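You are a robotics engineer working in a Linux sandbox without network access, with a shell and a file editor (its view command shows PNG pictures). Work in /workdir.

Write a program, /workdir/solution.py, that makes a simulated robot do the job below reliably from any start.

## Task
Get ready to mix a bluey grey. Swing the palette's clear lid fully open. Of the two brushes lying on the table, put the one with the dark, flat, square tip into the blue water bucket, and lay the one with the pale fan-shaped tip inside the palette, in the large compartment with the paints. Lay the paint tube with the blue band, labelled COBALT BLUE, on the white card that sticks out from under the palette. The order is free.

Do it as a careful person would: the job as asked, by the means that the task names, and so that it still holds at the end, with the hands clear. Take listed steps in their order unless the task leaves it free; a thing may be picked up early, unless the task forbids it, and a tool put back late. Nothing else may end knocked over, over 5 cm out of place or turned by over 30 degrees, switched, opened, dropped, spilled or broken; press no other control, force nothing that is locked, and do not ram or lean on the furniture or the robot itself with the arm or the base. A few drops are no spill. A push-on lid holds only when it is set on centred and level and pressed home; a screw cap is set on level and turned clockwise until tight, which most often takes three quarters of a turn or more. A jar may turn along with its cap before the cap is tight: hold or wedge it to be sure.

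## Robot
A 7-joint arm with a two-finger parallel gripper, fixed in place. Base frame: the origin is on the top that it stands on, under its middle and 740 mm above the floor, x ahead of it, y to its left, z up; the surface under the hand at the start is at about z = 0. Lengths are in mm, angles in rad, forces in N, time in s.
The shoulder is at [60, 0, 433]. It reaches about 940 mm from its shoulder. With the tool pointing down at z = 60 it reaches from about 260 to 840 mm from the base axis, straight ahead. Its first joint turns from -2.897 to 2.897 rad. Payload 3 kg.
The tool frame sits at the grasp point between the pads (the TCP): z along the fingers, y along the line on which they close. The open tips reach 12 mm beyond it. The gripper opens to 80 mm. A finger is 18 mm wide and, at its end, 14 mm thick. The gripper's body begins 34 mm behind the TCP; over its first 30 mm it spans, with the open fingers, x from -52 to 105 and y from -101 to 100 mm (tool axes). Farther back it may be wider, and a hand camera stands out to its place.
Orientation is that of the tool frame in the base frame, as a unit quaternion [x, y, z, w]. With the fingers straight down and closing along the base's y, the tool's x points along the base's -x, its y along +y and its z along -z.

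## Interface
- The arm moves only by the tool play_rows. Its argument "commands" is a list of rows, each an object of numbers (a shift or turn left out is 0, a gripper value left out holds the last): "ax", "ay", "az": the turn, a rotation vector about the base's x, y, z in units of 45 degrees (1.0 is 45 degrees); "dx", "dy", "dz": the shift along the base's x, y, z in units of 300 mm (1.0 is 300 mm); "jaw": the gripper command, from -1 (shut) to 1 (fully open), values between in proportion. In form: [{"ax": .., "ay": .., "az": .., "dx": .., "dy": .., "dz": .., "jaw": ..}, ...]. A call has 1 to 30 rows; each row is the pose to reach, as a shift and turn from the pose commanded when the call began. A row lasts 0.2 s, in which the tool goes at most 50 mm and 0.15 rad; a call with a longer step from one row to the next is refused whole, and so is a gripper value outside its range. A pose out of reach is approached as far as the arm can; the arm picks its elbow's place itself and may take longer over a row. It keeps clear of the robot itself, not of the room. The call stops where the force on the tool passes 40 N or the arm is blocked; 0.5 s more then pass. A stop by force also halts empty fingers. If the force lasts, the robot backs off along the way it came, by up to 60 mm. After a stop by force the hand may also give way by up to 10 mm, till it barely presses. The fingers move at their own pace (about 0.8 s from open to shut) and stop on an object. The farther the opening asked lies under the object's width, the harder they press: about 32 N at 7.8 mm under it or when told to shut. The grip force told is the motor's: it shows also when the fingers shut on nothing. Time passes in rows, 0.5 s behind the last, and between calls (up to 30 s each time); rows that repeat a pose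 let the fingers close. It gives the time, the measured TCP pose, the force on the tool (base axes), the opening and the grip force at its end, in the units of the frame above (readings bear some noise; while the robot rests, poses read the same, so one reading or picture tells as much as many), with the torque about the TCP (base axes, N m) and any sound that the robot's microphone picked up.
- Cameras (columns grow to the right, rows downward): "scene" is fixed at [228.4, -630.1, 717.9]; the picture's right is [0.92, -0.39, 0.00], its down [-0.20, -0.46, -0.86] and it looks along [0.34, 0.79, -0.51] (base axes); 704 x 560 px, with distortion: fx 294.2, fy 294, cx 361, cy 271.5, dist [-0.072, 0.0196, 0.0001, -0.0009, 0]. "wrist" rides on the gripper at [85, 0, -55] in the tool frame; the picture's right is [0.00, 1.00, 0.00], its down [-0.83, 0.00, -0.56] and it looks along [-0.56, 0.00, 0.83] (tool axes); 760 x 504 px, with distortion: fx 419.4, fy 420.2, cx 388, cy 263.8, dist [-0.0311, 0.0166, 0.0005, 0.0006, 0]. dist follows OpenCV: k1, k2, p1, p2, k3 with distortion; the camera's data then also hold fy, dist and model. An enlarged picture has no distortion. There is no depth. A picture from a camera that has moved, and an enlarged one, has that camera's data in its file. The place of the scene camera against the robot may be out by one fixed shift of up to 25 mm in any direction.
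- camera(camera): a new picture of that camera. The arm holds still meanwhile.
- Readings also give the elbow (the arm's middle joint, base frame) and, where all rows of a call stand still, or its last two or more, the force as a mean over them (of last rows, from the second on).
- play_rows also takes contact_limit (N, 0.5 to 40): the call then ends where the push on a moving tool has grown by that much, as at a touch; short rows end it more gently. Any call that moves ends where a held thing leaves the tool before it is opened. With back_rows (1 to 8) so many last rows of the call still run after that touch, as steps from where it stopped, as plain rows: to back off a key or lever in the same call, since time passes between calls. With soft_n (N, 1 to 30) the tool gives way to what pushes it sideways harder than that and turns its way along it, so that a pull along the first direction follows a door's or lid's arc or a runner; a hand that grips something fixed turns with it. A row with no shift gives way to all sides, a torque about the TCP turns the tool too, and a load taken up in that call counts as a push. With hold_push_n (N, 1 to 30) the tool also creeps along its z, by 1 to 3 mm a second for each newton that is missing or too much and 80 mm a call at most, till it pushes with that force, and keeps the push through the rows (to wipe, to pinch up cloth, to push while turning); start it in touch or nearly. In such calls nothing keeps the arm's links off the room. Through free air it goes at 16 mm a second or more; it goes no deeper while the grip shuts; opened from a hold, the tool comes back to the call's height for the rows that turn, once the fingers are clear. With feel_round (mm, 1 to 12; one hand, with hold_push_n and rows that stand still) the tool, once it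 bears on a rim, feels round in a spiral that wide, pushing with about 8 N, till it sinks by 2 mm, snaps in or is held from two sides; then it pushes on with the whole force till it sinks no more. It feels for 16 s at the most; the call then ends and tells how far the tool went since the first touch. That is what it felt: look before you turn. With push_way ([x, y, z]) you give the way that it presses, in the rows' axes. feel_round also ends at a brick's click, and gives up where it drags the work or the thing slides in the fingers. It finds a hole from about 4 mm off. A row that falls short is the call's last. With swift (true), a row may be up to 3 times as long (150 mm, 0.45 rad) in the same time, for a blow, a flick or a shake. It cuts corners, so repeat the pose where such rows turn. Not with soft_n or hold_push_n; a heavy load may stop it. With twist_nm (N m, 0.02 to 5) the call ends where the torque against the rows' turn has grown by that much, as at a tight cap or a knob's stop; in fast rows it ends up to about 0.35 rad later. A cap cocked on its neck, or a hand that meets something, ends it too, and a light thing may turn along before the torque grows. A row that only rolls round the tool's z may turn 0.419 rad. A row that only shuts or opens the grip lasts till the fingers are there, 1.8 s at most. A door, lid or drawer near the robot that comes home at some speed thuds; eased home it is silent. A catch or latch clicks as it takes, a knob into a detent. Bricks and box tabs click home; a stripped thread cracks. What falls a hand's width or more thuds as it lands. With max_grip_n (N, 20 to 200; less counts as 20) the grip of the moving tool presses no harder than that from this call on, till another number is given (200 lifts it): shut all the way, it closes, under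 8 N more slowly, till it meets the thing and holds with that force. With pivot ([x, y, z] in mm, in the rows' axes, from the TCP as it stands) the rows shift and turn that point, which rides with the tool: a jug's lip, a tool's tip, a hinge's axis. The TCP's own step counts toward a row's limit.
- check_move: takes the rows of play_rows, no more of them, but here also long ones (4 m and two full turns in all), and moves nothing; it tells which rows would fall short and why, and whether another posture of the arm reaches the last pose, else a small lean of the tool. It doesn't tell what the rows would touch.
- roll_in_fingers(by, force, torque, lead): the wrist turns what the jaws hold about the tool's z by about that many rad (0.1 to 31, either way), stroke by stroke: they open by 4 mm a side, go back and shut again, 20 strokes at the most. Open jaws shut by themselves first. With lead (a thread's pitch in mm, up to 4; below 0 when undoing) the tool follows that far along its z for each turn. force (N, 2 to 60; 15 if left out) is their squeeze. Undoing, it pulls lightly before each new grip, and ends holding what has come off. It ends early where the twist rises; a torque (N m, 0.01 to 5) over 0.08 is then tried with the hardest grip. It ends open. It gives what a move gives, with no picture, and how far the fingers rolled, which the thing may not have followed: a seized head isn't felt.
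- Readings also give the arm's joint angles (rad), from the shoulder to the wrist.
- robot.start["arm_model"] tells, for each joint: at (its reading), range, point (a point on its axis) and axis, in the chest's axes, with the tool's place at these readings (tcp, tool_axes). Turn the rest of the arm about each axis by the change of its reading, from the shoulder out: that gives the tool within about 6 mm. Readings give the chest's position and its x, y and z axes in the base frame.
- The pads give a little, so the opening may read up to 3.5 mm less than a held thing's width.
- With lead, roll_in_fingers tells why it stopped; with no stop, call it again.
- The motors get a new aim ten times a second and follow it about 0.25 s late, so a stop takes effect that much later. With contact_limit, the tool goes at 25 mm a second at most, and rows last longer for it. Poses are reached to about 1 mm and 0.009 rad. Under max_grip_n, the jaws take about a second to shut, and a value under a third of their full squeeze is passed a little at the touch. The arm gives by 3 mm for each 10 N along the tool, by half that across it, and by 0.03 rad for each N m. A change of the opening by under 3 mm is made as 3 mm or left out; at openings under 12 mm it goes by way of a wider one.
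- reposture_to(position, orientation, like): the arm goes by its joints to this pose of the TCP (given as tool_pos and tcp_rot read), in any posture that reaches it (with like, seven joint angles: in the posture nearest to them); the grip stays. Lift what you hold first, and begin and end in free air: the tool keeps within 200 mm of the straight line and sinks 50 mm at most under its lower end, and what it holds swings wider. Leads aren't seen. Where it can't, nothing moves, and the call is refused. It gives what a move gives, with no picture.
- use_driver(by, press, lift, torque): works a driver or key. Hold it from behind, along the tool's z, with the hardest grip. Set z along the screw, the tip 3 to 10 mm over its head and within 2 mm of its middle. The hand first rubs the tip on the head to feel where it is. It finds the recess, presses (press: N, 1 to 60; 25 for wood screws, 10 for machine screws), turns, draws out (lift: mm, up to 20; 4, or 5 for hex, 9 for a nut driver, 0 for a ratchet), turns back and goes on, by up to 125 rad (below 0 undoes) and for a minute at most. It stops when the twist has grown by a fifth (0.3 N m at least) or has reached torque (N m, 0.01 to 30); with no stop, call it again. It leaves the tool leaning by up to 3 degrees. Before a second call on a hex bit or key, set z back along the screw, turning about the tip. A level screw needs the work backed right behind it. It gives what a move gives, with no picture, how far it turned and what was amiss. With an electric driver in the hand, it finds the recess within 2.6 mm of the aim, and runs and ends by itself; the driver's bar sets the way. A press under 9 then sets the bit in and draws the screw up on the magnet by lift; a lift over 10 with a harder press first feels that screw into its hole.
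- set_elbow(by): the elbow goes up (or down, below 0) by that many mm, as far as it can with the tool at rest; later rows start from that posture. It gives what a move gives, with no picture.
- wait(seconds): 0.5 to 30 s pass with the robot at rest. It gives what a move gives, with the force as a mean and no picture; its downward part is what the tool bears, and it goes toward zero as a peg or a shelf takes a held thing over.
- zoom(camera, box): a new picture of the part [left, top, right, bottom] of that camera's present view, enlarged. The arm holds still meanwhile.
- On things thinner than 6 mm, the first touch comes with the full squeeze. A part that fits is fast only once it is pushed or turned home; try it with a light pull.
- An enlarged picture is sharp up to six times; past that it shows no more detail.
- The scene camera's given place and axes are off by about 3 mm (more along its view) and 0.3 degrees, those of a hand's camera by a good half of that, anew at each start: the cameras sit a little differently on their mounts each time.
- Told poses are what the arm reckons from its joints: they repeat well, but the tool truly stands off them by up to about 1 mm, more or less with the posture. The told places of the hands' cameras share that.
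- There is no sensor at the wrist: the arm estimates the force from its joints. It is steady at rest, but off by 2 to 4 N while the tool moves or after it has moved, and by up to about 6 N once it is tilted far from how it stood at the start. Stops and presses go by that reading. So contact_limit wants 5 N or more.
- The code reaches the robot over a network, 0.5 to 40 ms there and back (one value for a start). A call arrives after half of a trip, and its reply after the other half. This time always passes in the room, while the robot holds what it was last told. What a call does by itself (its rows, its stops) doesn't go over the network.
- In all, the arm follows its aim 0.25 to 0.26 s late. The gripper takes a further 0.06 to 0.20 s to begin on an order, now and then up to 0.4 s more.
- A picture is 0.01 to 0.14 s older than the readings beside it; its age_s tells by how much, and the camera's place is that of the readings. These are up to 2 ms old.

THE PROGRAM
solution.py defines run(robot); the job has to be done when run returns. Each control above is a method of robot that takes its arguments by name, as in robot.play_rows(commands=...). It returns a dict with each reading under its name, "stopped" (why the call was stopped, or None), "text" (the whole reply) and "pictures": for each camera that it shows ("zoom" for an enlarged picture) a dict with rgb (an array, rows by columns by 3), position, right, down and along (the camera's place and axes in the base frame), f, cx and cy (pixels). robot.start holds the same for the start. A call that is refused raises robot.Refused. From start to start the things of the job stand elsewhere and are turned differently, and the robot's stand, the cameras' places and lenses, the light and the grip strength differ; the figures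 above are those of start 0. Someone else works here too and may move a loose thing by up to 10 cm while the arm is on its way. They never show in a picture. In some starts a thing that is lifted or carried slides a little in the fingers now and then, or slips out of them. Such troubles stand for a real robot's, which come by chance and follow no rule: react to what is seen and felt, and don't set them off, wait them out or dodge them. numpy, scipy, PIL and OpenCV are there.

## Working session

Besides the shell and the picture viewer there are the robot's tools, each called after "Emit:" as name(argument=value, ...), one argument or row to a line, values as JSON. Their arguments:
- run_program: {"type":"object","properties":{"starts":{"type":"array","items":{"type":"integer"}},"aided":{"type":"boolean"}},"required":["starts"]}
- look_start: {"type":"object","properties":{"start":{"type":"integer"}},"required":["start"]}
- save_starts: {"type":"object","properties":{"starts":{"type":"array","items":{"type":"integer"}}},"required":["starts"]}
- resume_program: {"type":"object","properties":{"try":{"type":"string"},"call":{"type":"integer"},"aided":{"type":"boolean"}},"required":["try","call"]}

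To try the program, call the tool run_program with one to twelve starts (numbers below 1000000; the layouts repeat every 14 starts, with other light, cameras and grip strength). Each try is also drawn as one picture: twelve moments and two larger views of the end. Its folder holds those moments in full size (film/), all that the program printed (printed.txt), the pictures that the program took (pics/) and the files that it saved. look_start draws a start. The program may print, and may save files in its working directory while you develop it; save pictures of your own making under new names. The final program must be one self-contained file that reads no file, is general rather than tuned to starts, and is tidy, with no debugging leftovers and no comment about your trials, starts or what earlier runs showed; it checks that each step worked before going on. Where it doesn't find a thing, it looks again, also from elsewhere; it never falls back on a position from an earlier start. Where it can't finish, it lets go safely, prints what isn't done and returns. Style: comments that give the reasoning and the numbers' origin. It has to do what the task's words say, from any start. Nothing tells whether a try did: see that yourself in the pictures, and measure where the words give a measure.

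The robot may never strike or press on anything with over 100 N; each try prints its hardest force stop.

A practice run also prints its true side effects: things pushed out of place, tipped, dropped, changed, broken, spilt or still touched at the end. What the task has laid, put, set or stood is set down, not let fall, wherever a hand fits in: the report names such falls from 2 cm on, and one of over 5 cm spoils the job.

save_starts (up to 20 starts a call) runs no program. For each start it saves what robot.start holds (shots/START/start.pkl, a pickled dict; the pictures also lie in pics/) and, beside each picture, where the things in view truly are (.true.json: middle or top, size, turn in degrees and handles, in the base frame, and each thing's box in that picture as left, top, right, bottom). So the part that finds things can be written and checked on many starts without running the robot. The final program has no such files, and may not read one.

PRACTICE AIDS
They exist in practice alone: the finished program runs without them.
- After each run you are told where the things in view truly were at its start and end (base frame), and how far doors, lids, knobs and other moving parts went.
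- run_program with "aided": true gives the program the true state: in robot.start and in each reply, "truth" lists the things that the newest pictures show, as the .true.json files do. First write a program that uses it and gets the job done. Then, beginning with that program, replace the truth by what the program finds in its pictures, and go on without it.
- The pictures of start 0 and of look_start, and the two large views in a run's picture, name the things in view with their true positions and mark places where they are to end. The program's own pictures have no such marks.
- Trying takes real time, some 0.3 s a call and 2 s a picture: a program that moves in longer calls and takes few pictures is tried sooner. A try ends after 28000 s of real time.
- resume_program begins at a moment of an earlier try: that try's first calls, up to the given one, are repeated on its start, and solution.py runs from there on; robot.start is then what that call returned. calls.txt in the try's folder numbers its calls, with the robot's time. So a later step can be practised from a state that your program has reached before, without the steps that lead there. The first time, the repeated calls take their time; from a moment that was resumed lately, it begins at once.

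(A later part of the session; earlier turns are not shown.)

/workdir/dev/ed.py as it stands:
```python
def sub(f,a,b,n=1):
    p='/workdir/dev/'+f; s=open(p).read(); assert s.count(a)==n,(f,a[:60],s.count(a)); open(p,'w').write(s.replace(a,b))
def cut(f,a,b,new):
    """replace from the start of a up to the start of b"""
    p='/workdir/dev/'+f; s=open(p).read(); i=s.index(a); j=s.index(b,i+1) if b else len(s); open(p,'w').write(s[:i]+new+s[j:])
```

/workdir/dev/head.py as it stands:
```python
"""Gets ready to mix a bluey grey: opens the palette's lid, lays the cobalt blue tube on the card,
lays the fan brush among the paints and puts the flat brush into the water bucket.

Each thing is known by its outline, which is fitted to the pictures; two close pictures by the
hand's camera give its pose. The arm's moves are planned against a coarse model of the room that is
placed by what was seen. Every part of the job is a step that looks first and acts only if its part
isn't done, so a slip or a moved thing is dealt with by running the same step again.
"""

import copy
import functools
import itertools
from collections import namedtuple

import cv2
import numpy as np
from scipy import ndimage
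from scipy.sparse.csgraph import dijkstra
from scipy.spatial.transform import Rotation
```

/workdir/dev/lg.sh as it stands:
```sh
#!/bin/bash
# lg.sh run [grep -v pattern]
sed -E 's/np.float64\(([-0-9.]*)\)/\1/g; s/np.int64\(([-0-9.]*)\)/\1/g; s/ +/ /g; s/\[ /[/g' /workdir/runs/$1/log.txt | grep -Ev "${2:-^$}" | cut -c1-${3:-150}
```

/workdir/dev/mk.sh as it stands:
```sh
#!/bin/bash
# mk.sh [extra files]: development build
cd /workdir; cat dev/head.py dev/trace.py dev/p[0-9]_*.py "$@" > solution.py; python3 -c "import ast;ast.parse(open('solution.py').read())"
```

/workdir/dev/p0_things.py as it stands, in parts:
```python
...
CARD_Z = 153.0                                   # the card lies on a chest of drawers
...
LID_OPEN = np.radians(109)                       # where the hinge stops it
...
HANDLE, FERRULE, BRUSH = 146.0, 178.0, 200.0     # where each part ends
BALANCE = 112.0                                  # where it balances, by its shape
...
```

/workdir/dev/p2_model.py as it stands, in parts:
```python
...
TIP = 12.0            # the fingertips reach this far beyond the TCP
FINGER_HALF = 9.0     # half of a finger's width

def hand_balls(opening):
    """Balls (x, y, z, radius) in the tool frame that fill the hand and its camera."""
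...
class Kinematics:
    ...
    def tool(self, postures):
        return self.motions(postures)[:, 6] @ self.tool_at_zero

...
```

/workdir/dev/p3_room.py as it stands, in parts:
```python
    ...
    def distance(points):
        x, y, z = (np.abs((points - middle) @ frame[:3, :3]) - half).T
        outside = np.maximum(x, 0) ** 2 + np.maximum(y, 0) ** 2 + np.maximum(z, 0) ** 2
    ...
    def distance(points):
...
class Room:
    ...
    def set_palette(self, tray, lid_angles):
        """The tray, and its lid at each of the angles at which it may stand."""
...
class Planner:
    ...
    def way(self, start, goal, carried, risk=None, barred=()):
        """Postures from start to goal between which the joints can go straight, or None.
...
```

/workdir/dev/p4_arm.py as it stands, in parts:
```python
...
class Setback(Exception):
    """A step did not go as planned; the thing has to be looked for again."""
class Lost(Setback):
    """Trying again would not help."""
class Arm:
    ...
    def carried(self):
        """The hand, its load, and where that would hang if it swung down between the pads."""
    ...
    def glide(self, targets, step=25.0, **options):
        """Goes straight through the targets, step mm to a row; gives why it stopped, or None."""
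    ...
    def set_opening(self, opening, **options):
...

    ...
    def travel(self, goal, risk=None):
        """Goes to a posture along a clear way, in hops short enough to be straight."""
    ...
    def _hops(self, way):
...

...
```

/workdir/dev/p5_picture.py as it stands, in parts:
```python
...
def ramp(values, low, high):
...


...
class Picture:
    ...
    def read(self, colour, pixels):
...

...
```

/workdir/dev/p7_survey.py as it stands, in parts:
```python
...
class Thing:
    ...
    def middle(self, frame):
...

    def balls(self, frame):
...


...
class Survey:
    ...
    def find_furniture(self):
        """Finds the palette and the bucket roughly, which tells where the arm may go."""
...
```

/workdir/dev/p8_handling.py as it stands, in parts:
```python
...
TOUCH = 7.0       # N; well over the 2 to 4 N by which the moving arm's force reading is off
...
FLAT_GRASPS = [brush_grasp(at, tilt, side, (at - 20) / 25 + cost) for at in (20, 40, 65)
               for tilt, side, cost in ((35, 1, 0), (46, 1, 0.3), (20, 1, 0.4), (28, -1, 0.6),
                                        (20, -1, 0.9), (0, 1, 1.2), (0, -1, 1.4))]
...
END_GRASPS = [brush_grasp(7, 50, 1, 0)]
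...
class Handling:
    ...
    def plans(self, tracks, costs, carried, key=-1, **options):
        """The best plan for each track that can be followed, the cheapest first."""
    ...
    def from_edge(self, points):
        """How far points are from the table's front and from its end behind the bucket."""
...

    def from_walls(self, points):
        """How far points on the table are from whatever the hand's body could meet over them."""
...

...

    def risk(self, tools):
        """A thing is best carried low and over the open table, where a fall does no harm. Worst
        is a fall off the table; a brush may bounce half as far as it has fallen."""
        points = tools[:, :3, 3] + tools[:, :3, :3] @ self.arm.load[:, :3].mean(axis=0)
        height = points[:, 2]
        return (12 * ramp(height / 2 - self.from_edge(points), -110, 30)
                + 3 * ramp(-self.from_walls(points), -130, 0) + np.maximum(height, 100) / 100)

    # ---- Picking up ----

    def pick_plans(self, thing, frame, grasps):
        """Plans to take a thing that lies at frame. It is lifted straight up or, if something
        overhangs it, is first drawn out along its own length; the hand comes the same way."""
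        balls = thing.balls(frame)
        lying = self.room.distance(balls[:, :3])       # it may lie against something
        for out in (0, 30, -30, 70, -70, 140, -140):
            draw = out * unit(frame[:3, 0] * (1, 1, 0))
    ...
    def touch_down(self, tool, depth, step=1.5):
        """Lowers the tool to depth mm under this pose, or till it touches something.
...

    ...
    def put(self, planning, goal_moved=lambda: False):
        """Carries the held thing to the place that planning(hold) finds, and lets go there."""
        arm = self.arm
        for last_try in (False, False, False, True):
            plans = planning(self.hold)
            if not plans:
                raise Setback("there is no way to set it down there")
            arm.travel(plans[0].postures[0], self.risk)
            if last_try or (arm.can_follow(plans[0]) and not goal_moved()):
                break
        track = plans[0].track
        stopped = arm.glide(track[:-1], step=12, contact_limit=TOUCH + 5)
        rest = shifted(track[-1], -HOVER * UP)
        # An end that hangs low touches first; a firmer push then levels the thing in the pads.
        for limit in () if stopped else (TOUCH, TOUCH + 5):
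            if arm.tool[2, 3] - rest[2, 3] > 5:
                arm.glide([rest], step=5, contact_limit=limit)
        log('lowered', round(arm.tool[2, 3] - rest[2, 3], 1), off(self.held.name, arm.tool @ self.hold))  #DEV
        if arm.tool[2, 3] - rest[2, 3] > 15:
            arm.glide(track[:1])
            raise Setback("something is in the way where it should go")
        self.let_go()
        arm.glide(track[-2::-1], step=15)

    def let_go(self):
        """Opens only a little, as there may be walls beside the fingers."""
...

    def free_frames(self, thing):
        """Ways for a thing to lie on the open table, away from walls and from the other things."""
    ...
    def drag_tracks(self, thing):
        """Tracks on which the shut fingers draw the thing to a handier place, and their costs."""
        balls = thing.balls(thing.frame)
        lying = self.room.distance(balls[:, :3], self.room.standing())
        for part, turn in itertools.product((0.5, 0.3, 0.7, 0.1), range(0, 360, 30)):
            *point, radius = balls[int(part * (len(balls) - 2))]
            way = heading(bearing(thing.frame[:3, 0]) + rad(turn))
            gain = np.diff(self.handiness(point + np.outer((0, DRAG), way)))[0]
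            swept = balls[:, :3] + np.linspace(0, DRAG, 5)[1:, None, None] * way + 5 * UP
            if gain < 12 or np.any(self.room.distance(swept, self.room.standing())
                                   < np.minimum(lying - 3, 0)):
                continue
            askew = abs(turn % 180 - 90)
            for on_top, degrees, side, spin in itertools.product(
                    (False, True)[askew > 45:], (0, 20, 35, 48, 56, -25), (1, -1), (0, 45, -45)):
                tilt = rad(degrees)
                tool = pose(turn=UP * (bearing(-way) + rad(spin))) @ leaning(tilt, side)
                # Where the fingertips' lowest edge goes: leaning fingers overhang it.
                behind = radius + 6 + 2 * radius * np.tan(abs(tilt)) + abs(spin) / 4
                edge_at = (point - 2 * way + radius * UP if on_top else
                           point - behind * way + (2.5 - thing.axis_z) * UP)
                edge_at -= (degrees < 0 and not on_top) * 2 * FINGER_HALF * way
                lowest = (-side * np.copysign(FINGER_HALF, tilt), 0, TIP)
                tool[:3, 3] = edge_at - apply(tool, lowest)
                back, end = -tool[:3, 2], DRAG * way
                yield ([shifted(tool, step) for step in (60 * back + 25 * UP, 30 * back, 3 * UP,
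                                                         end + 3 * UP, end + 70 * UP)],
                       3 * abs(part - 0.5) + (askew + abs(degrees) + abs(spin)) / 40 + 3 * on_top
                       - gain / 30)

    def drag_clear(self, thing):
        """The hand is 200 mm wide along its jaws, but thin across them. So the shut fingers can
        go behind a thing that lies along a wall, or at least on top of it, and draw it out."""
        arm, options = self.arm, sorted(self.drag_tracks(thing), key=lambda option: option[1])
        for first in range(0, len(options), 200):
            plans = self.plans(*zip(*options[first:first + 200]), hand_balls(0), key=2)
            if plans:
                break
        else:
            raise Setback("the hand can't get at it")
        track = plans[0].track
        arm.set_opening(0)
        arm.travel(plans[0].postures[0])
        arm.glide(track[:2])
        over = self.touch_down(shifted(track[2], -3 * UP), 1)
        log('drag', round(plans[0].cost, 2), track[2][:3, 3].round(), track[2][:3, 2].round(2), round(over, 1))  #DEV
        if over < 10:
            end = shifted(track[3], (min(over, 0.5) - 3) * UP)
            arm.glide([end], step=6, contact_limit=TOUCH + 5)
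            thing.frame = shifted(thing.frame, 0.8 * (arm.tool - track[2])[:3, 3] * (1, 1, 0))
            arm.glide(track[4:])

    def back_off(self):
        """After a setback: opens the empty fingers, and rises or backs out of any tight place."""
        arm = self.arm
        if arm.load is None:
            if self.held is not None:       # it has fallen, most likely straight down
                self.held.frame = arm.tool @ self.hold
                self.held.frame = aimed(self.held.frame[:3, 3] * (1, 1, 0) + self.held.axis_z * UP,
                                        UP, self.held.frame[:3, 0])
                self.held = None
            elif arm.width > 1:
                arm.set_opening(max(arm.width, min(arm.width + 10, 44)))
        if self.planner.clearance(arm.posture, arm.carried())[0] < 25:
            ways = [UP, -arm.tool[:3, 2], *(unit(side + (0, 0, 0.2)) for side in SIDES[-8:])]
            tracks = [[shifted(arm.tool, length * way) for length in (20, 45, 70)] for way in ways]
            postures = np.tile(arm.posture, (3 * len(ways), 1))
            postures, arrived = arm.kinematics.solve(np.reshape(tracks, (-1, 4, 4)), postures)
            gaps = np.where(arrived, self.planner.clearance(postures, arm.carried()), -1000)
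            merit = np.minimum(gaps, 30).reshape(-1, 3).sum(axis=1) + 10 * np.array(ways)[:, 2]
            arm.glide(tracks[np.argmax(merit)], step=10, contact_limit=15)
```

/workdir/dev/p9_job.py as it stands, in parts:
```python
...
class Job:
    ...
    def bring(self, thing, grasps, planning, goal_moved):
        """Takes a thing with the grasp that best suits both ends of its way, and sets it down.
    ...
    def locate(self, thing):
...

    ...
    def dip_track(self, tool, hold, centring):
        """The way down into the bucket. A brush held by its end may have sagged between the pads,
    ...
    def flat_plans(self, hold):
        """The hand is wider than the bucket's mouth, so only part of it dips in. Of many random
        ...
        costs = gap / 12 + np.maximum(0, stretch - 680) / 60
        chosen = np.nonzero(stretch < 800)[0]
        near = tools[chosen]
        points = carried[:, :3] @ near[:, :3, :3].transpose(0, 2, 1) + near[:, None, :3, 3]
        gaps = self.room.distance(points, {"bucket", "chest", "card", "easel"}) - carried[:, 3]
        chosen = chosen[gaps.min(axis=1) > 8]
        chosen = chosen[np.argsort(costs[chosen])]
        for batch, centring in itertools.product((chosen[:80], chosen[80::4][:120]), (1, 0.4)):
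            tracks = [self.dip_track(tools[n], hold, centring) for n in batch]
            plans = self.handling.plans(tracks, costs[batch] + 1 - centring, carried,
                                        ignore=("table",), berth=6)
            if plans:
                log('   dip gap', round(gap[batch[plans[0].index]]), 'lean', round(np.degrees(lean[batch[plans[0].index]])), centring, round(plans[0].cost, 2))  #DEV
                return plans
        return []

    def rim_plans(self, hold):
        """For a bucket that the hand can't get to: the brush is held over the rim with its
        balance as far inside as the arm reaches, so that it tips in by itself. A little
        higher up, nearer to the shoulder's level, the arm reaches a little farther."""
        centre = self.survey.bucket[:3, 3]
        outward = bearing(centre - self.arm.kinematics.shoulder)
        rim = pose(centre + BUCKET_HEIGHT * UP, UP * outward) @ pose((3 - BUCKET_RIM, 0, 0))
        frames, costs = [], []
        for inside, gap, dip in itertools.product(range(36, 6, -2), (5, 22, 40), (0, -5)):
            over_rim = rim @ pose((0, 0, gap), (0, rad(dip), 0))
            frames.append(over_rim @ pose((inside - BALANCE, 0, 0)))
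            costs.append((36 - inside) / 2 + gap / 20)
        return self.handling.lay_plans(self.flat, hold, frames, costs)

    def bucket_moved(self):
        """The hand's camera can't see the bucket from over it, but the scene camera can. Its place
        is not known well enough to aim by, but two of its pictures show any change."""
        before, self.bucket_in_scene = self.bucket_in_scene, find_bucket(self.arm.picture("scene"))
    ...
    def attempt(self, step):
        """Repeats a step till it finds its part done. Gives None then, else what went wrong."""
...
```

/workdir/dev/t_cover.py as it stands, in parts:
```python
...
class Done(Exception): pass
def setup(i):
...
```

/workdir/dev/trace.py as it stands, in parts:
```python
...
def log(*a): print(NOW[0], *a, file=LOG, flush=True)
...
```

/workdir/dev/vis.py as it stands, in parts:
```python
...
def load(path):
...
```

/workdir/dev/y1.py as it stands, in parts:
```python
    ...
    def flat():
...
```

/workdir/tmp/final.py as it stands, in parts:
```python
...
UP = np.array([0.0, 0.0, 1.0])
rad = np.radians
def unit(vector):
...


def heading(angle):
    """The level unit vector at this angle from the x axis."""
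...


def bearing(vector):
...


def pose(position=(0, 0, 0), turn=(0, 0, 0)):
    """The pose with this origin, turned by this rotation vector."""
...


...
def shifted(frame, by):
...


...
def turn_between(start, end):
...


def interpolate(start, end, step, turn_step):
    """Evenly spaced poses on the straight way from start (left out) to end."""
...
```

```bash
cd /workdir; cp -r dev tmp/dev_v1; cat > tmp/w.py <<'EOF'
# exposure along the flat brush's carry, offline
exec(open("/workdir/dev/t_cover.py").read().split("\nif __name__")[0])
for i in map(int,sys.argv[1:]):
    j=setup(i); H=j.handling; A=j.arm; K=A.kinematics; th=j.flat; t0=time.time()
    G,P=(FLAT_GRASPS,j.flat_plans) if j.flat_plans(np.linalg.inv(FLAT_GRASPS[0].tool)) else (END_GRASPS,j.rim_plans)
    t1=time.time()-t0
    got=[]
    def pick(thing,grasp,plan): got.append((grasp,plan)); raise Done('P')
    H.pick=pick
    for _ in range(2):
        try: j.bring(th,G,P,None)
        except Done: pass
        if any(got[-1][0] is g for g in G): break
        th.frame=H.free_frames(th)[np.argmin([np.linalg.norm(f[:3,3]-np.r_[j.survey.bucket[:2,3]*.45,0])-200*f[:3,0]@unit(j.survey.bucket[:3,3]) for f in H.free_frames(th)])]; th.handled=True
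    grasp,plan=got[-1]; hold=np.linalg.inv(grasp.tool); A.load=th.balls(hold); A.reading['joint angles']=plan.postures[0]; A.reading['gripper_width']=5
    q=P(hold)[0]; t0=time.time(); way=A.planner.way(plan.postures[0],q.postures[0],A.carried(),H.risk); t2=time.time()-t0
    hops=[way[0],*A._hops(way)]; s=''; B=j.survey.bucket[:3,3]
    Q=np.vstack([np.linspace(a,b,20) for a,b in zip(hops,hops[1:])]); F=K.tool(Q)@hold; com=F[:,:3,3]+BALANCE*F[:,:3,0]; ends=np.stack([F[:,:3,3],F[:,:3,3]+200*F[:,:3,0]],1)
    near=np.linalg.norm((ends-K.shoulder)[...,:2],axis=2).min(1); steep=np.degrees(np.arcsin(-F[:,2,0])); inb=np.linalg.norm((com-B)[:,:2],axis=1)<80
    chest=j.room.distance(com*(1,1,0)+90*UP,{'chest'})<0; ds=np.r_[0,np.linalg.norm(np.diff(com,axis=0),axis=1)]
    bounce=com[:,2]*(0.2+0.45*np.abs(F[:,2,0])); bad=~inb&~chest&((near+bounce>835)|(H.from_edge(com)<bounce))
    print(i,f'rb {np.linalg.norm((B-K.shoulder)[:2]):.0f} cost {q.cost:.1f} n {len(q.track)} hops {len(hops)-1} len {ds.sum():.0f} bad {ds[bad].sum():.0f}mm {bad.sum()/20:.2f}hops chest {ds[chest].sum():.0f} t {t1:.1f} {t2:.1f} |',' '.join(f'r{near[k]:.0f}z{com[k,2]:.0f}s{steep[k]:.0f}' for k in range(19,len(Q),20)))
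EOF
python3 tmp/w.py 0 1 2 3 4 5 6 7 8 9 10 11 12 13
```

```text
0 rb 779 cost 1.9 n 7 hops 7 len 856 bad 173mm 1.15hops chest 0 t 0.4 0.3 | r365z89s-0 r437z125s-1 r488z147s8 r538z162s28 r564z203s56 r695z312s90 r737z312s90
1 rb 847 cost 2.5 n 7 hops 4 len 675 bad 182mm 0.85hops chest 0 t 0.3 0.2 | r441z89s0 r561z147s40 r683z277s72 r792z312s85
2 rb 846 cost 1.8 n 7 hops 5 len 641 bad 234mm 1.95hops chest 0 t 0.3 0.3 | r661z89s0 r635z165s25 r725z232s90 r746z312s90 r800z312s90
3 rb 874 cost 4.2 n 7 hops 7 len 646 bad 258mm 2.10hops chest 0 t 0.3 0.1 | r488z110s3 r558z120s15 r615z125s35 r645z153s63 r751z232s86 r771z312s86 r822z312s86
4 rb 846 cost 3.1 n 7 hops 7 len 783 bad 312mm 2.00hops chest 0 t 0.3 0.8 | r339z95s2 r455z113s11 r570z146s28 r680z204s53 r709z266s68 r727z346s84 r795z312s84
5 rb 824 cost 2.4 n 7 hops 4 len 661 bad 72mm 0.60hops chest 0 t 0.4 0.5 | r531z89s-0 r591z174s27 r652z299s68 r770z310s80
6 rb 846 cost 1.7 n 7 hops 5 len 708 bad 193mm 1.30hops chest 0 t 0.3 0.4 | r364z83s8 r546z145s16 r617z212s48 r746z312s90 r801z312s90
7 rb 803 cost 1.7 n 7 hops 5 len 899 bad 168mm 1.00hops chest 0 t 0.3 0.3 | r390z85s-0 r244z89s0 r430z154s35 r699z312s90 r757z312s90
8 rb 809 cost 1.9 n 7 hops 6 len 806 bad 73mm 0.45hops chest 0 t 0.3 0.2 | r589z176s7 r499z215s18 r498z233s31 r398z272s46 r593z290s71 r768z312s90
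9 rb 871 cost 2.7 n 7 hops 6 len 606 bad 163mm 0.60hops chest 0 t 0.3 0.3 | r526z119s5 r540z132s21 r529z153s44 r618z225s63 r820z372s87 r820z312s87
10 rb 963 cost 6.3 n 7 hops 4 len 620 bad 290mm 1.55hops chest 0 t 0.2 0.4 | r694z213s4 r653z308s36 r781z298s65 r911z311s83
11 rb 1114 cost 10.9 n 3 hops 9 len 1259 bad 620mm 4.55hops chest 0 t 0.0 1.0 | r490z82s5 r548z172s13 r674z188s15 r794z248s10 r833z217s18 r855z184s15 r878z298s-5 r921z428s-5 r921z298s-5
12 rb 858 cost 4.9 n 7 hops 6 len 884 bad 351mm 2.45hops chest 0 t 0.3 0.9 | r328z89s-0 r549z117s3 r753z178s40 r812z262s58 r848z384s76 r812z311s77
13 rb 845 cost 3.9 n 7 hops 7 len 784 bad 180mm 1.15hops chest 0 t 0.3 0.8 | r285z89s-2 r389z104s-1 r467z122s6 r545z140s25 r606z195s54 r758z338s89 r805z312s89
```

```bash
cd /workdir; cat > tmp/e.py <<'EOF'
exec(open('/workdir/dev/ed.py').read())
cut('p8_handling.py', "    def risk(self, tools):", "    # ---- Picking up ----", '''    def risk(self, tools):
        """A thing is best carried low and over the open table, where a fall does no harm. Worst
        is a fall off the table or beyond the arm's reach. It may bounce half as far as it has
        fallen, and a brush that lands on its end farther still."""
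        turns = tools[:, :3, :3].transpose(0, 2, 1)
        ends = tools[:, None, :3, 3] + self.arm.load[[0, -1], :3] @ turns
        points = ends.mean(axis=1)
        top = CARD_Z * (self.room.distance(points * (1, 1, 0) + 90 * UP, {"chest"}) < 0)
        bounce = (points[:, 2] - top) * (0.5 + 0.4 * np.ptp(ends[..., 2], axis=1) / BRUSH)
        ends[..., 2] = top[:, None]
        spare = REACH - np.linalg.norm(ends - self.arm.kinematics.shoulder, axis=2).min(axis=1)
        return (12 * ramp(bounce - self.from_edge(points), -110, 30)
                + 12 * ramp(bounce - spare, 0, 120)
                + 3 * ramp(-self.from_walls(points), -130, 0) + np.maximum(points[:, 2], 100) / 100)

''')
sub('p2_model.py', "FINGER_HALF = 9.0 ", "REACH = 940.0         # from the shoulder\nFINGER_HALF = 9.0 ")
sub('p9_job.py', """                log('   dip gap', round(gap[batch[plans[0].index]]), 'lean', round(np.degrees(lean[batch[plans[0].index]])), centring, round(plans[0].cost, 2))  #DEV
                return plans
        return []
""", """                log('   dip gap', round(gap[batch[plans[0].index]]), 'lean', round(np.degrees(lean[batch[plans[0].index]])), centring, round(plans[0].cost, 2))  #DEV
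                return self.from_level(plans[:12], hold, carried) or plans
        return []

    def from_level(self, plans, hold, carried):
        \"\"\"The same plans, but the brush comes level and tip first, and is turned upright only
        over the mouth. Wherever it may slip, it then falls either in or flat and within reach.\"\"\"
        outward = bearing(self.survey.bucket[:3, 3] - self.arm.kinematics.shoulder)
        balance = hold @ pose((BALANCE, 0, 0))          # in the tool
        tracks, costs = [], []
        for plan, turn in itertools.product(plans, (35, -35, 60, -60)):
            upright = plan.track[0] @ balance
            lying = pose(upright[:3, 3], UP * (outward + rad(turn)))
            turning = [lying] + interpolate(lying, upright, np.inf, 0.4)[:-1]
            turning = [turning[n] for n in np.linspace(0, len(turning) - 1, 7).round().astype(int)]
            tracks.append([frame @ np.linalg.inv(balance) for frame in turning] + plan.track)
            costs.append(plan.cost + abs(turn) / 100)
        return self.handling.plans(tracks, costs, carried, ignore=("table",), berth=6)
""")
EOF
python3 tmp/e.py; python3 tmp/w.py 0 1 2 3 4 5 6 7 8 9 10 11 12 13
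```

```text
0 rb 779 cost 3.1 n 14 hops 4 len 626 bad 0mm 0.00hops chest 0 t 0.7 0.3 | r522z131s11 r518z283s9 r646z372s-0 r646z312s-0
1 rb 847 cost 4.2 n 14 hops 5 len 773 bad 0mm 0.00hops chest 0 t 0.6 1.1 | r495z89s4 r650z232s0 r666z311s0 r692z387s0 r713z312s0
2 rb 846 cost 3.1 n 14 hops 4 len 534 bad 0mm 0.00hops chest 0 t 0.6 0.2 | r705z142s0 r707z232s0 r741z377s0 r756z312s0
3 rb 874 cost 5.8 n 14 hops 6 len 842 bad 0mm 0.00hops chest 0 t 0.6 0.9 | r475z89s-0 r587z118s10 r661z189s18 r651z258s17 r755z370s0 r755z310s0
4 rb 846 cost 4.6 n 14 hops 7 len 927 bad 0mm 0.00hops chest 0 t 0.6 0.9 | r477z89s0 r478z111s20 r549z113s11 r646z232s0 r663z311s0 r692z387s0 r713z312s0
5 rb 824 cost 4.3 n 14 hops 5 len 698 bad 0mm 0.00hops chest 0 t 0.7 0.9 | r397z89s-5 r572z243s18 r692z389s0 r713z373s0 r713z313s0
6 rb 846 cost 3.2 n 14 hops 7 len 943 bad 0mm 0.00hops chest 0 t 0.7 0.6 | r292z89s0 r430z133s6 r455z183s29 r485z175s38 r581z279s9 r710z372s0 r710z312s0
7 rb 803 cost 3.2 n 14 hops 5 len 831 bad 0mm 0.00hops chest 0 t 0.7 0.3 | r363z87s-5 r489z180s5 r538z284s9 r666z372s0 r666z312s0
8 rb 809 cost 3.3 n 14 hops 6 len 1190 bad 0mm 0.00hops chest 0 t 0.7 0.4 | r598z88s4 r523z215s1 r328z255s5 r548z282s9 r676z372s-0 r676z312s-0
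9 rb 871 cost 4.2 n 14 hops 4 len 634 bad 0mm 0.00hops chest 0 t 0.7 0.5 | r566z206s-9 r606z281s9 r734z371s0 r734z311s0
10 rb 963 cost 8.5 n 14 hops 5 len 701 bad 128mm 0.40hops chest 0 t 0.5 0.5 | r595z173s36 r641z167s35 r691z257s12 r818z368s0 r818z308s0
11 rb 1114 cost 10.9 n 3 hops 8 len 1250 bad 107mm 1.25hops chest 467 t 0.0 1.8 | r490z82s5 r548z172s13 r684z307s5 r772z450s6 r785z370s8 r855z404s-5 r921z428s-5 r921z298s-5
12 rb 858 cost 6.4 n 14 hops 6 len 820 bad 0mm 0.00hops chest 0 t 0.6 0.8 | r328z89s-0 r457z89s-0 r568z171s6 r611z297s18 r728z347s10 r740z313s0
13 rb 845 cost 3.1 n 14 hops 7 len 1037 bad 0mm 0.00hops chest 0 t 0.6 0.7 | r372z197s-14 r427z277s-22 r433z318s-16 r350z247s19 r586z334s6 r698z372s0 r698z312s0
```

```bash
cd /workdir; cat > tmp/e.py <<'EOF'
exec(open('/workdir/dev/ed.py').read())
cut('p9_job.py', "            tracks = [self.dip_track(tools[n]", "    def rim_plans(self", '''            tracks = [self.dip_track(tools[n], hold, centring) for n in batch]
            cost = costs[batch] + 1 - centring
            plans = self.handling.plans(tracks, cost, carried, ignore=("table",), berth=6)
            if plans:
                log('   dip gap', round(gap[batch[plans[0].index]]), 'lean', round(np.degrees(lean[batch[plans[0].index]])), centring, round(plans[0].cost, 2))  #DEV
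                ways = [(lead + plan.track, cost[plan.index] + extra) for plan in plans[:12]
                        for lead, extra in self.leads_in(plan.track[0], hold)]
                return self.handling.plans(*zip(*ways), carried, ignore=("table",), berth=6)
        return []

    def leads_in(self, entry, hold):
        """Ways to come to the dip's first pose, and their costs. The brush best comes level and
        tip first, and is turned upright about its balance only over the mouth: wherever it may
        slip, it then falls either in, or flat and within reach."""
        balance = hold @ pose((BALANCE, 0, 0))
        upright, parts = entry @ balance, np.arange(7) / 7
        outward = bearing(self.survey.bucket[:3, 3] - self.arm.kinematics.shoulder)
        for aside in (35, -35, 60, -60):      # straight outward takes more roll than the wrist has
            lying = pose(turn=UP * (outward + rad(aside)))
            turn = turn_between(lying, upright)
            yield ([pose(upright[:3, 3], turn * part) @ lying @ np.linalg.inv(balance)
                    for part in parts], abs(aside) / 100)
        yield [entry] * len(parts), 2.5

''')
sub('p8_handling.py', """            arm.glide(track[:1])
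            raise Setback("something is in the way where it should go")
        self.let_go()
        arm.glide(track[-2::-1], step=15)
""", """            self.retrace(track)
            raise Setback("something is in the way where it should go")
        self.let_go()
        self.retrace(track)

    def retrace(self, track):
        \"\"\"Goes back to a track's start from wherever the tool stands on it.\"\"\"
        apart = np.linalg.norm((track - self.arm.tool)[:, :3] * (100, 100, 100, 1), axis=(1, 2))
        self.arm.glide(track[max(np.argmin(apart) - 1, 0)::-1], step=15)
""")
EOF
python3 tmp/e.py; python3 tmp/w.py 0 1 2 3 4 5 6 7 8 9 10 12 13 | cut -c1-170; sed -n '/def drag_tracks/,/def back_off/p' dev/p8_handling.py | head -5
```

```text
0 rb 779 cost 2.0 n 14 hops 4 len 626 bad 0mm 0.00hops chest 0 t 0.8 0.3 | r522z131s11 r518z283s9 r646z372s-0 r646z312s-0
1 rb 847 cost 2.8 n 14 hops 5 len 923 bad 0mm 0.00hops chest 0 t 0.8 0.9 | r441z89s0 r376z89s0 r608z207s24 r737z364s4 r707z312s0
2 rb 846 cost 1.8 n 14 hops 4 len 650 bad 0mm 0.00hops chest 0 t 0.7 0.2 | r612z89s0 r584z247s21 r715z372s0 r715z312s0
3 rb 874 cost 4.3 n 14 hops 6 len 821 bad 0mm 0.00hops chest 0 t 0.7 0.3 | r528z88s0 r647z90s-0 r651z146s8 r611z256s17 r732z372s0 r732z312s0
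4 rb 846 cost 3.2 n 14 hops 7 len 927 bad 0mm 0.00hops chest 0 t 0.7 0.9 | r477z89s0 r478z111s20 r549z113s11 r646z232s0 r663z311s0 r692z387s0 r713z312s0
5 rb 824 cost 2.7 n 14 hops 4 len 675 bad 0mm 0.00hops chest 0 t 0.8 0.9 | r397z89s-5 r558z256s14 r675z386s0 r696z311s0
6 rb 846 cost 2.0 n 14 hops 4 len 579 bad 0mm 0.00hops chest 0 t 0.7 0.3 | r537z186s-8 r584z247s21 r715z372s0 r715z312s0
7 rb 803 cost 2.0 n 14 hops 4 len 561 bad 0mm 0.00hops chest 0 t 0.8 0.4 | r598z172s13 r537z252s20 r672z372s0 r672z312s0
8 rb 809 cost 2.1 n 14 hops 6 len 1191 bad 0mm 0.00hops chest 0 t 0.8 0.4 | r598z88s4 r523z215s1 r328z255s5 r548z282s9 r676z372s-0 r676z312s-0
9 rb 871 cost 2.8 n 14 hops 4 len 623 bad 0mm 0.00hops chest 0 t 0.8 0.5 | r564z204s-8 r600z273s10 r729z372s0 r729z312s0
10 rb 963 cost 7.1 n 14 hops 5 len 850 bad 145mm 0.45hops chest 0 t 0.6 0.4 | r533z155s0 r492z124s37 r687z252s12 r815z370s0 r815z310s0
12 rb 858 cost 5.3 n 14 hops 8 len 944 bad 0mm 0.00hops chest 0 t 0.7 0.8 | r328z89s-0 r457z89s-0 r563z171s2 r634z311s0 r677z311s0 r648z317s14 r740z371s0 r740z311s0
13 rb 845 cost 4.1 n 14 hops 6 len 820 bad 0mm 0.00hops chest 0 t 0.7 0.3 | r285z89s-2 r409z115s-4 r503z181s-3 r573z256s9 r715z372s0 r715z312s0
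    def drag_tracks(self, thing):
        """Tracks on which the shut fingers draw the thing to a handier place, and their costs."""
        balls = thing.balls(thing.frame)
        lying = self.room.distance(balls[:, :3], self.room.standing())
        for part, turn in itertools.product((0.5, 0.3, 0.7, 0.1), range(0, 360, 30)):
```

```bash
cd /workdir; cat > tmp/e.py <<'EOF'
exec(open('/workdir/dev/ed.py').read())
sub('p8_handling.py', '''        """Tracks on which the shut fingers draw the thing to a handier place, and their costs."""''',
'''        """Tracks on which the shut fingers draw the thing to a handier place, with their costs
        and whether the fingers bear on top of it, rather than behind it."""''')
sub('p8_handling.py', """        for part, turn in itertools.product((0.5, 0.3, 0.7, 0.1), range(0, 360, 30)):
            *point, radius = balls[int(part * (len(balls) - 2))]
""", """        for part, turn in itertools.product((0.45, 0.3, 0.6, 0.1, 0.75, 0, 1), range(0, 360, 30)):
            *point, radius = balls[round(part * (len(balls) - 1))]
""")
sub('p8_handling.py', """                       - gain / 30)
""", """                       - gain / 30, on_top)
""")
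cut('p8_handling.py', "        for first in range(0, len(options), 200):", "    def back_off(self):", '''        for first in range(0, len(options), 200):
            tracks, costs, on_top = zip(*options[first:first + 200])
            plans = self.plans(tracks, costs, hand_balls(0), key=2)
            if plans:
                break
        else:
            raise Lost("the hand can't get at it")
        track, on_top = plans[0].track, on_top[plans[0].index]
        arm.set_opening(0)
        arm.travel(plans[0].postures[0])
        arm.glide(track[:2])
        over = self.touch_down(shifted(track[2], -3 * UP), 5 if on_top else 1)
        log('drag', on_top, round(plans[0].cost, 2), track[2][:3, 3].round(), track[2][:3, 2].round(2), round(over, 1))  #DEV
        if over > 10:
            raise Setback("the fingers came down on something")
        end = shifted(track[3], (min(over, 0.5) - 3) * UP)
        if on_top:      # the pads grip better than the table does, so a light push takes it along
            arm.glide([end], step=5, hold_push_n=6, push_way=[0, 0, -1])
        else:
            arm.glide([end], step=6, contact_limit=TOUCH + 5)
        thing.frame = shifted(thing.frame, 0.8 * (arm.tool - track[2])[:3, 3] * (1, 1, 0))
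        arm.glide(track[4:])

''')
EOF
python3 tmp/e.py; python3 tmp/r.py | tail -2
cat > dev/z1.py <<'EOF'
def run(robot):
    import os
    class W:
        start = pickle.load(open('/workdir/shots/206/start.pkl', 'rb'))
        def __getattr__(s, n): return getattr(robot, n)
    job = Job(W()); job.arm.reading = robot.start; S = job.survey
    S.find_furniture(); S.lid_angle = LID_OPEN; S.lid_angles = [LID_OPEN]; S.set_palette()
    job.attempt(job.prepare); job.flat.handled = True
    a = rad(127); job.flat.frame = pose(np.array([229, -907, 4]) - 100 * heading(a), UP * a)
    print(job.attempt(job.dip_flat))
EOF
dev/mk.sh dev/z1.py
```

```text
[1026. 1008.  991.  974.  956.  939.  922.  905.  888.  871.  851.  856.  847.]
DS 1692
```

Emit:
save_starts(
  starts=[206],
)

```text
shots/206: start.pkl, pics/000_scene.true.json, pics/000_wrist.true.json
```

Emit:
resume_program(
  try="031_start206",
  call=127,
  aided=true,
)

```text
start 206: the program ran to its end; ended at 610 s after 244 calls; force stops 0; side effects: none; picture: runs/034_start206/film.png
truly, at the start (base frame, mm): palette lid middle [409.0, -571.0, 197.0], turned to 0.3 degrees (shut 0.0, open 109.0); flat brush middle [90.0, -623.0, 5.0], turned -41.0 degrees; water bucket middle [481.0, -866.0, 93.0], turned -175.0 degrees; fan stippler brush middle [73.0, -281.0, 4.0], turned 152.0 degrees; palette top [412.0, -571.0, 158.0], turned -175.0 degrees; paint tube middle [300.0, -176.0, 8.0], turned -180.0 degrees; test board middle [405.0, -537.0, 151.0], turned -175.0 degrees; palette middle [412.0, -571.0, 169.0], turned -175.0 degrees; canvas middle [657.0, -704.0, 638.0], turned -175.0 degrees
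truly, at the end (base frame, mm): palette lid middle [591.0, -556.0, 265.0], turned to 109.0 degrees (shut 0.0, open 109.0); flat brush middle [441.0, -812.0, 100.0], turned -48.0 degrees; water bucket middle [481.0, -866.0, 93.0], turned -175.0 degrees; fan stippler brush middle [417.0, -564.0, 162.0], turned -85.0 degrees; palette top [412.0, -571.0, 158.0], turned -175.0 degrees; test board middle [405.0, -537.0, 151.0], turned -175.0 degrees; rigger brush middle [411.0, -707.0, 174.0], turned 5.0 degrees; detail brush middle [419.0, -716.0, 161.0], turned 5.0 degrees; canvas middle [657.0, -704.0, 638.0], turned -175.0 degrees; round brush middle [422.0, -696.0, 161.0], turned 5.0 degrees; easel frame middle [679.0, -694.0, 537.0], turned to 0.0 degrees (shut 0.0, open 7.0); palette middle [412.0, -571.0, 169.0], turned -175.0 degrees
truly, parts that move: palette lid turns from 0 (shut) to 109 (open) degrees: 0.3 at the start, 0.3 to 109 on the way, 109 at the end; easel frame turns from 0 (shut) to 7 (open) degrees: 0 at the start, 0 to 0 on the way, 0 at the end; strut wing nut turns from 0 (shut) to 180 (open) degrees: 0 at the start, 0 to 0 on the way, 0 at the end; upper paint drawer slides from 0 (shut) to 155 (open) mm: 0 at the start, 0 to 0 on the way, 0 at the end; lower paint drawer slides from 0 (shut) to 155 (open) mm: 0 at the start, 0 to 0 on the way, 0 at the end; bucket handle turns from -36 (shut) to 100 (open) degrees: -36 at the start, -36 to -36 on the way, -36 at the end
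None
```

```bash
cd /workdir; dev/lg.sh 034_start206 ' card |rough| tray |dip gap|bucket 0' 120 | tail -48
```

```text
182.3 calibrate [0.6 -1.1] [2.15 2. ]
192.1 found flat brush 0.77 err [0 -1 -1] yaw 0 pitch 0/180
192.1 bring flat brush None
212.9 drag True 6.24 [171. -833. 25.] [0.07 -0.57 -0.82] -4.0
227.7 found flat brush 0.81 err [0 -1 -1] yaw 0 pitch 0/180
227.7 bring flat brush None
244.7 drag True 5.66 [170. -831. 25.] [0.07 -0.57 -0.82] -4.9
259.3 found flat brush 0.8 err [0 -2 0] yaw -0 pitch 0/180
259.3 bring flat brush None
276.5 drag True 5.51 [168. -830. 25.] [0.08 -0.57 -0.82] -4.7
289.6 found flat brush 0.82 err [0 -2 -1] yaw 0 pitch 0/180
289.6 bring flat brush None
306.8 drag True 5.37 [167. -828. 25.] [0.07 -0.57 -0.82] -4.6
322.2 found flat brush 0.81 err [-1 -2 0] yaw 1 pitch 0/180
322.2 bring flat brush None
339.6 drag True 5.23 [165. -826. 25.] [0.06 -0.57 -0.82] -4.9
342.9 MOVE flat br [229 -907 5] -> [220 -899 5] 126.0 180
352.8 found flat brush 0.8 err [-1 -1 0] yaw -0 pitch 0/180
352.8 bring flat brush None
370.2 drag True 5.09 [163. -824. 25.] [0.06 -0.57 -0.82] -4.3
386.0 found flat brush 0.8 err [0 -1 -1] yaw 0 pitch 0/180
386.0 bring flat brush None
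403.4 drag True 5.11 [162. -823. 25.] [0.08 -0.57 -0.82] -4.7
418.1 found flat brush 0.8 err [0 -1 1] yaw 0 pitch -0/180
418.1 bring flat brush None
433.6 drag False 4.17 [155. -833. 20.] [-0.18 -0.54 -0.82] 0.2
448.4 found flat brush 0.77 err [-1 -2 1] yaw -0 pitch -1/180
448.4 bring flat brush None
464.8 drag False 5.89 [206. -811. 20.] [0.19 -0.28 -0.94] -0.1
468.0 MOVE flat br [220 -899 5] -> [223 -879 5] 138.0 180
479.9 found flat brush 0.84 err [-2 -1 2] yaw 1 pitch 2/180
479.9 bring flat brush None
494.2 drag False 2.42 [146. -830. 20.] [-0.11 -0.56 -0.82] -1.4
497.7 MOVE flat br [223 -879 5] -> [205 -873 5] 107.0 180
508.0 found flat brush 0.73 err [-2 -2 0] yaw -0 pitch 0/180
508.0 bring flat brush None
521.6 confirm 0.61 0.72 0.61 0 err [-2 -2 -1] yaw -0 pitch 0/180
522.7 shut flat brush -1.1 11.7 40.6
534.6 lowered -0.6 err [-1 -2 -1] yaw -2 pitch -0/179
549.2 found flat brush 0.74 err [1 0 -5] yaw 0 pitch 0/180
549.2 bring flat brush (4, 2.92, 6.86)
565.2 shut flat brush -1.1 4.7 40.6
579.6 bucket again 0.43 0.31 [-0. -2.]
595.6 lowered -0.5 err [-1 -2 0] yaw -16 pitch -87/87
596.5 MOVE flat br [449 -829 151] -> [441 -812 100] -48.0 72
```

```bash
cd /workdir; cat > dev/z2.py <<'EOF'
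def run(robot):
    job = Job(robot); job.attempt(job.prepare); H = job.handling
    plain = H.drag_tracks
    for thing, sign in ((job.flat, 1), (job.fan, -1), (job.tube, 1)):
        job.locate(thing); d = sign * thing.frame[:3, 0]
        H.handiness = lambda p: p @ d
        H.drag_tracks = lambda t: [o for o in plain(t) if o[2]]
        a = thing.middle(thing.frame)
        try: H.drag_clear(thing)
        except Setback as e: print(e)
        job.locate(thing); print(thing.name, (thing.middle(thing.frame) - a).round(), (70 * d).round())
EOF
dev/mk.sh dev/z2.py
```

```text
(no output)
```

Emit:
run_program(
  starts=[0],
  aided=true,
)

```text
start 0: the program ran to its end; ended at 99 s after 59 calls; force stops 0; side effects: none; picture: runs/035_start0/film.png
truly, at the start (base frame, mm): palette lid middle [587.0, -8.0, 197.0], turned to 0.3 degrees (shut 0.0, open 109.0); flat brush middle [613.0, -454.0, 5.0], turned -56.0 degrees; water bucket middle [798.0, -251.0, 93.0], turned -124.0 degrees; fan stippler brush middle [250.0, -115.0, 4.0], turned 7.0 degrees; palette top [588.0, -6.0, 158.0], turned -130.0 degrees; paint tube middle [230.0, 194.0, 8.0], turned -135.0 degrees; test board middle [560.0, 13.0, 151.0], turned -130.0 degrees
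truly, at the end (base frame, mm): palette lid middle [587.0, -8.0, 197.0], turned to 0.3 degrees (shut 0.0, open 109.0); flat brush middle [615.0, -486.0, 5.0], turned -55.0 degrees; water bucket middle [798.0, -251.0, 93.0], turned -124.0 degrees; fan stippler brush middle [210.0, -141.0, 4.0], turned 7.0 degrees; palette top [588.0, -6.0, 158.0], turned -130.0 degrees; paint tube middle [299.0, 218.0, 8.0], turned -139.0 degrees; test board middle [560.0, 13.0, 151.0], turned -130.0 degrees; tube cap middle [264.0, 259.0, 16.0], turned -139.0 degrees; paint rag middle [370.0, 417.0, 2.0], its own corners [[351.0, 570.0, 1.0], [222.0, 395.0, 1.0], [392.0, 267.0, 1.0], [522.0, 433.0, 1.0]], 99% lying open; paint tube middle [142.0, 262.0, 8.0], turned 143.0 degrees; sponge middle [113.0, 424.0, 16.0]; water mister middle [-14.0, 325.0, 112.0], turned -45.0 degrees; upper paint drawer middle [548.0, -4.0, 95.0], slid to 0.0 (shut 0.0, open 155.0); paint chest middle [569.0, 21.0, 74.0], turned -130.0 degrees; hog bristle brush middle [642.0, 523.0, 92.0], turned 16.0 degrees; brush pot middle [622.0, 523.0, 58.0], turned -135.0 degrees
truly, parts that move: palette lid turns from 0 (shut) to 109 (open) degrees: 0.3 at the start, 0.3 to 0.3 on the way, 0.3 at the end; easel frame turns from 0 (shut) to 7 (open) degrees: 0 at the start, 0 to 0 on the way, 0 at the end; upper paint drawer slides from 0 (shut) to 155 (open) mm: 0 at the start, 0 to 0 on the way, 0 at the end; bucket handle turns from -36 (shut) to 100 (open) degrees: -36 at the start, -36 to -36 on the way, -36 at the end; lower paint drawer slides from 0 (shut) to 155 (open) mm: 0 at the start, 0 to 0 on the way, 0 at the end
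flat brush [  3. -31.   0.] [ 39. -58.   0.]
fan brush [-40. -26.   0.] [-70.  -8.  -0.]
paint tube [68. 24.  0.] [ 51. -48.   0.]
```

```bash
cd /workdir; r=$(ls runs | tail -1); dev/lg.sh $r ' card |rough| tray |dip gap|bucket 0' 120 | tail -18
```

```text
7.7 calibrate [0.3 -0.6] [2.01 1.87]
14.0 found flat brush 0.75 err [-2 3 -1] yaw -0 pitch 1/0
26.3 drag True 3.71 [608. -437. 22.] [0. 0. -1.] 2.2
29.6 MOVE flat br [613 -454 5] -> [616 -486 5] -55.0 1
34.4 found flat brush 0.72 err [-1 3 -1] yaw -1 pitch 2/0
39.9 found fan brush 0.76 err [-3 1 1] yaw -1 pitch 1/0
55.4 drag True 4.9 [288. -104. 22.] [0. 0. -1.] 1.1
58.7 MOVE fan sti [250 -115 4] -> [210 -141 4] 7.0 0
67.3 found fan brush 0.77 err [-3 0 0] yaw -1 pitch 1/0
73.9 found paint tube 0.83 err [0 2 0] yaw 2 pitch 4/82
86.9 drag True 3.74 [226. 186. 38.] [0. 0. -1.] -4.1
90.4 MOVE paint t [230 194 8] -> [299 218 8] -139.0 83
99.3 found paint tube 0.81 err [-1 2 -5] yaw 1 pitch -1/82
```

```bash
cd /workdir; dev/mk.sh; python3 dev/final.py
```

```text
2033 lines
```

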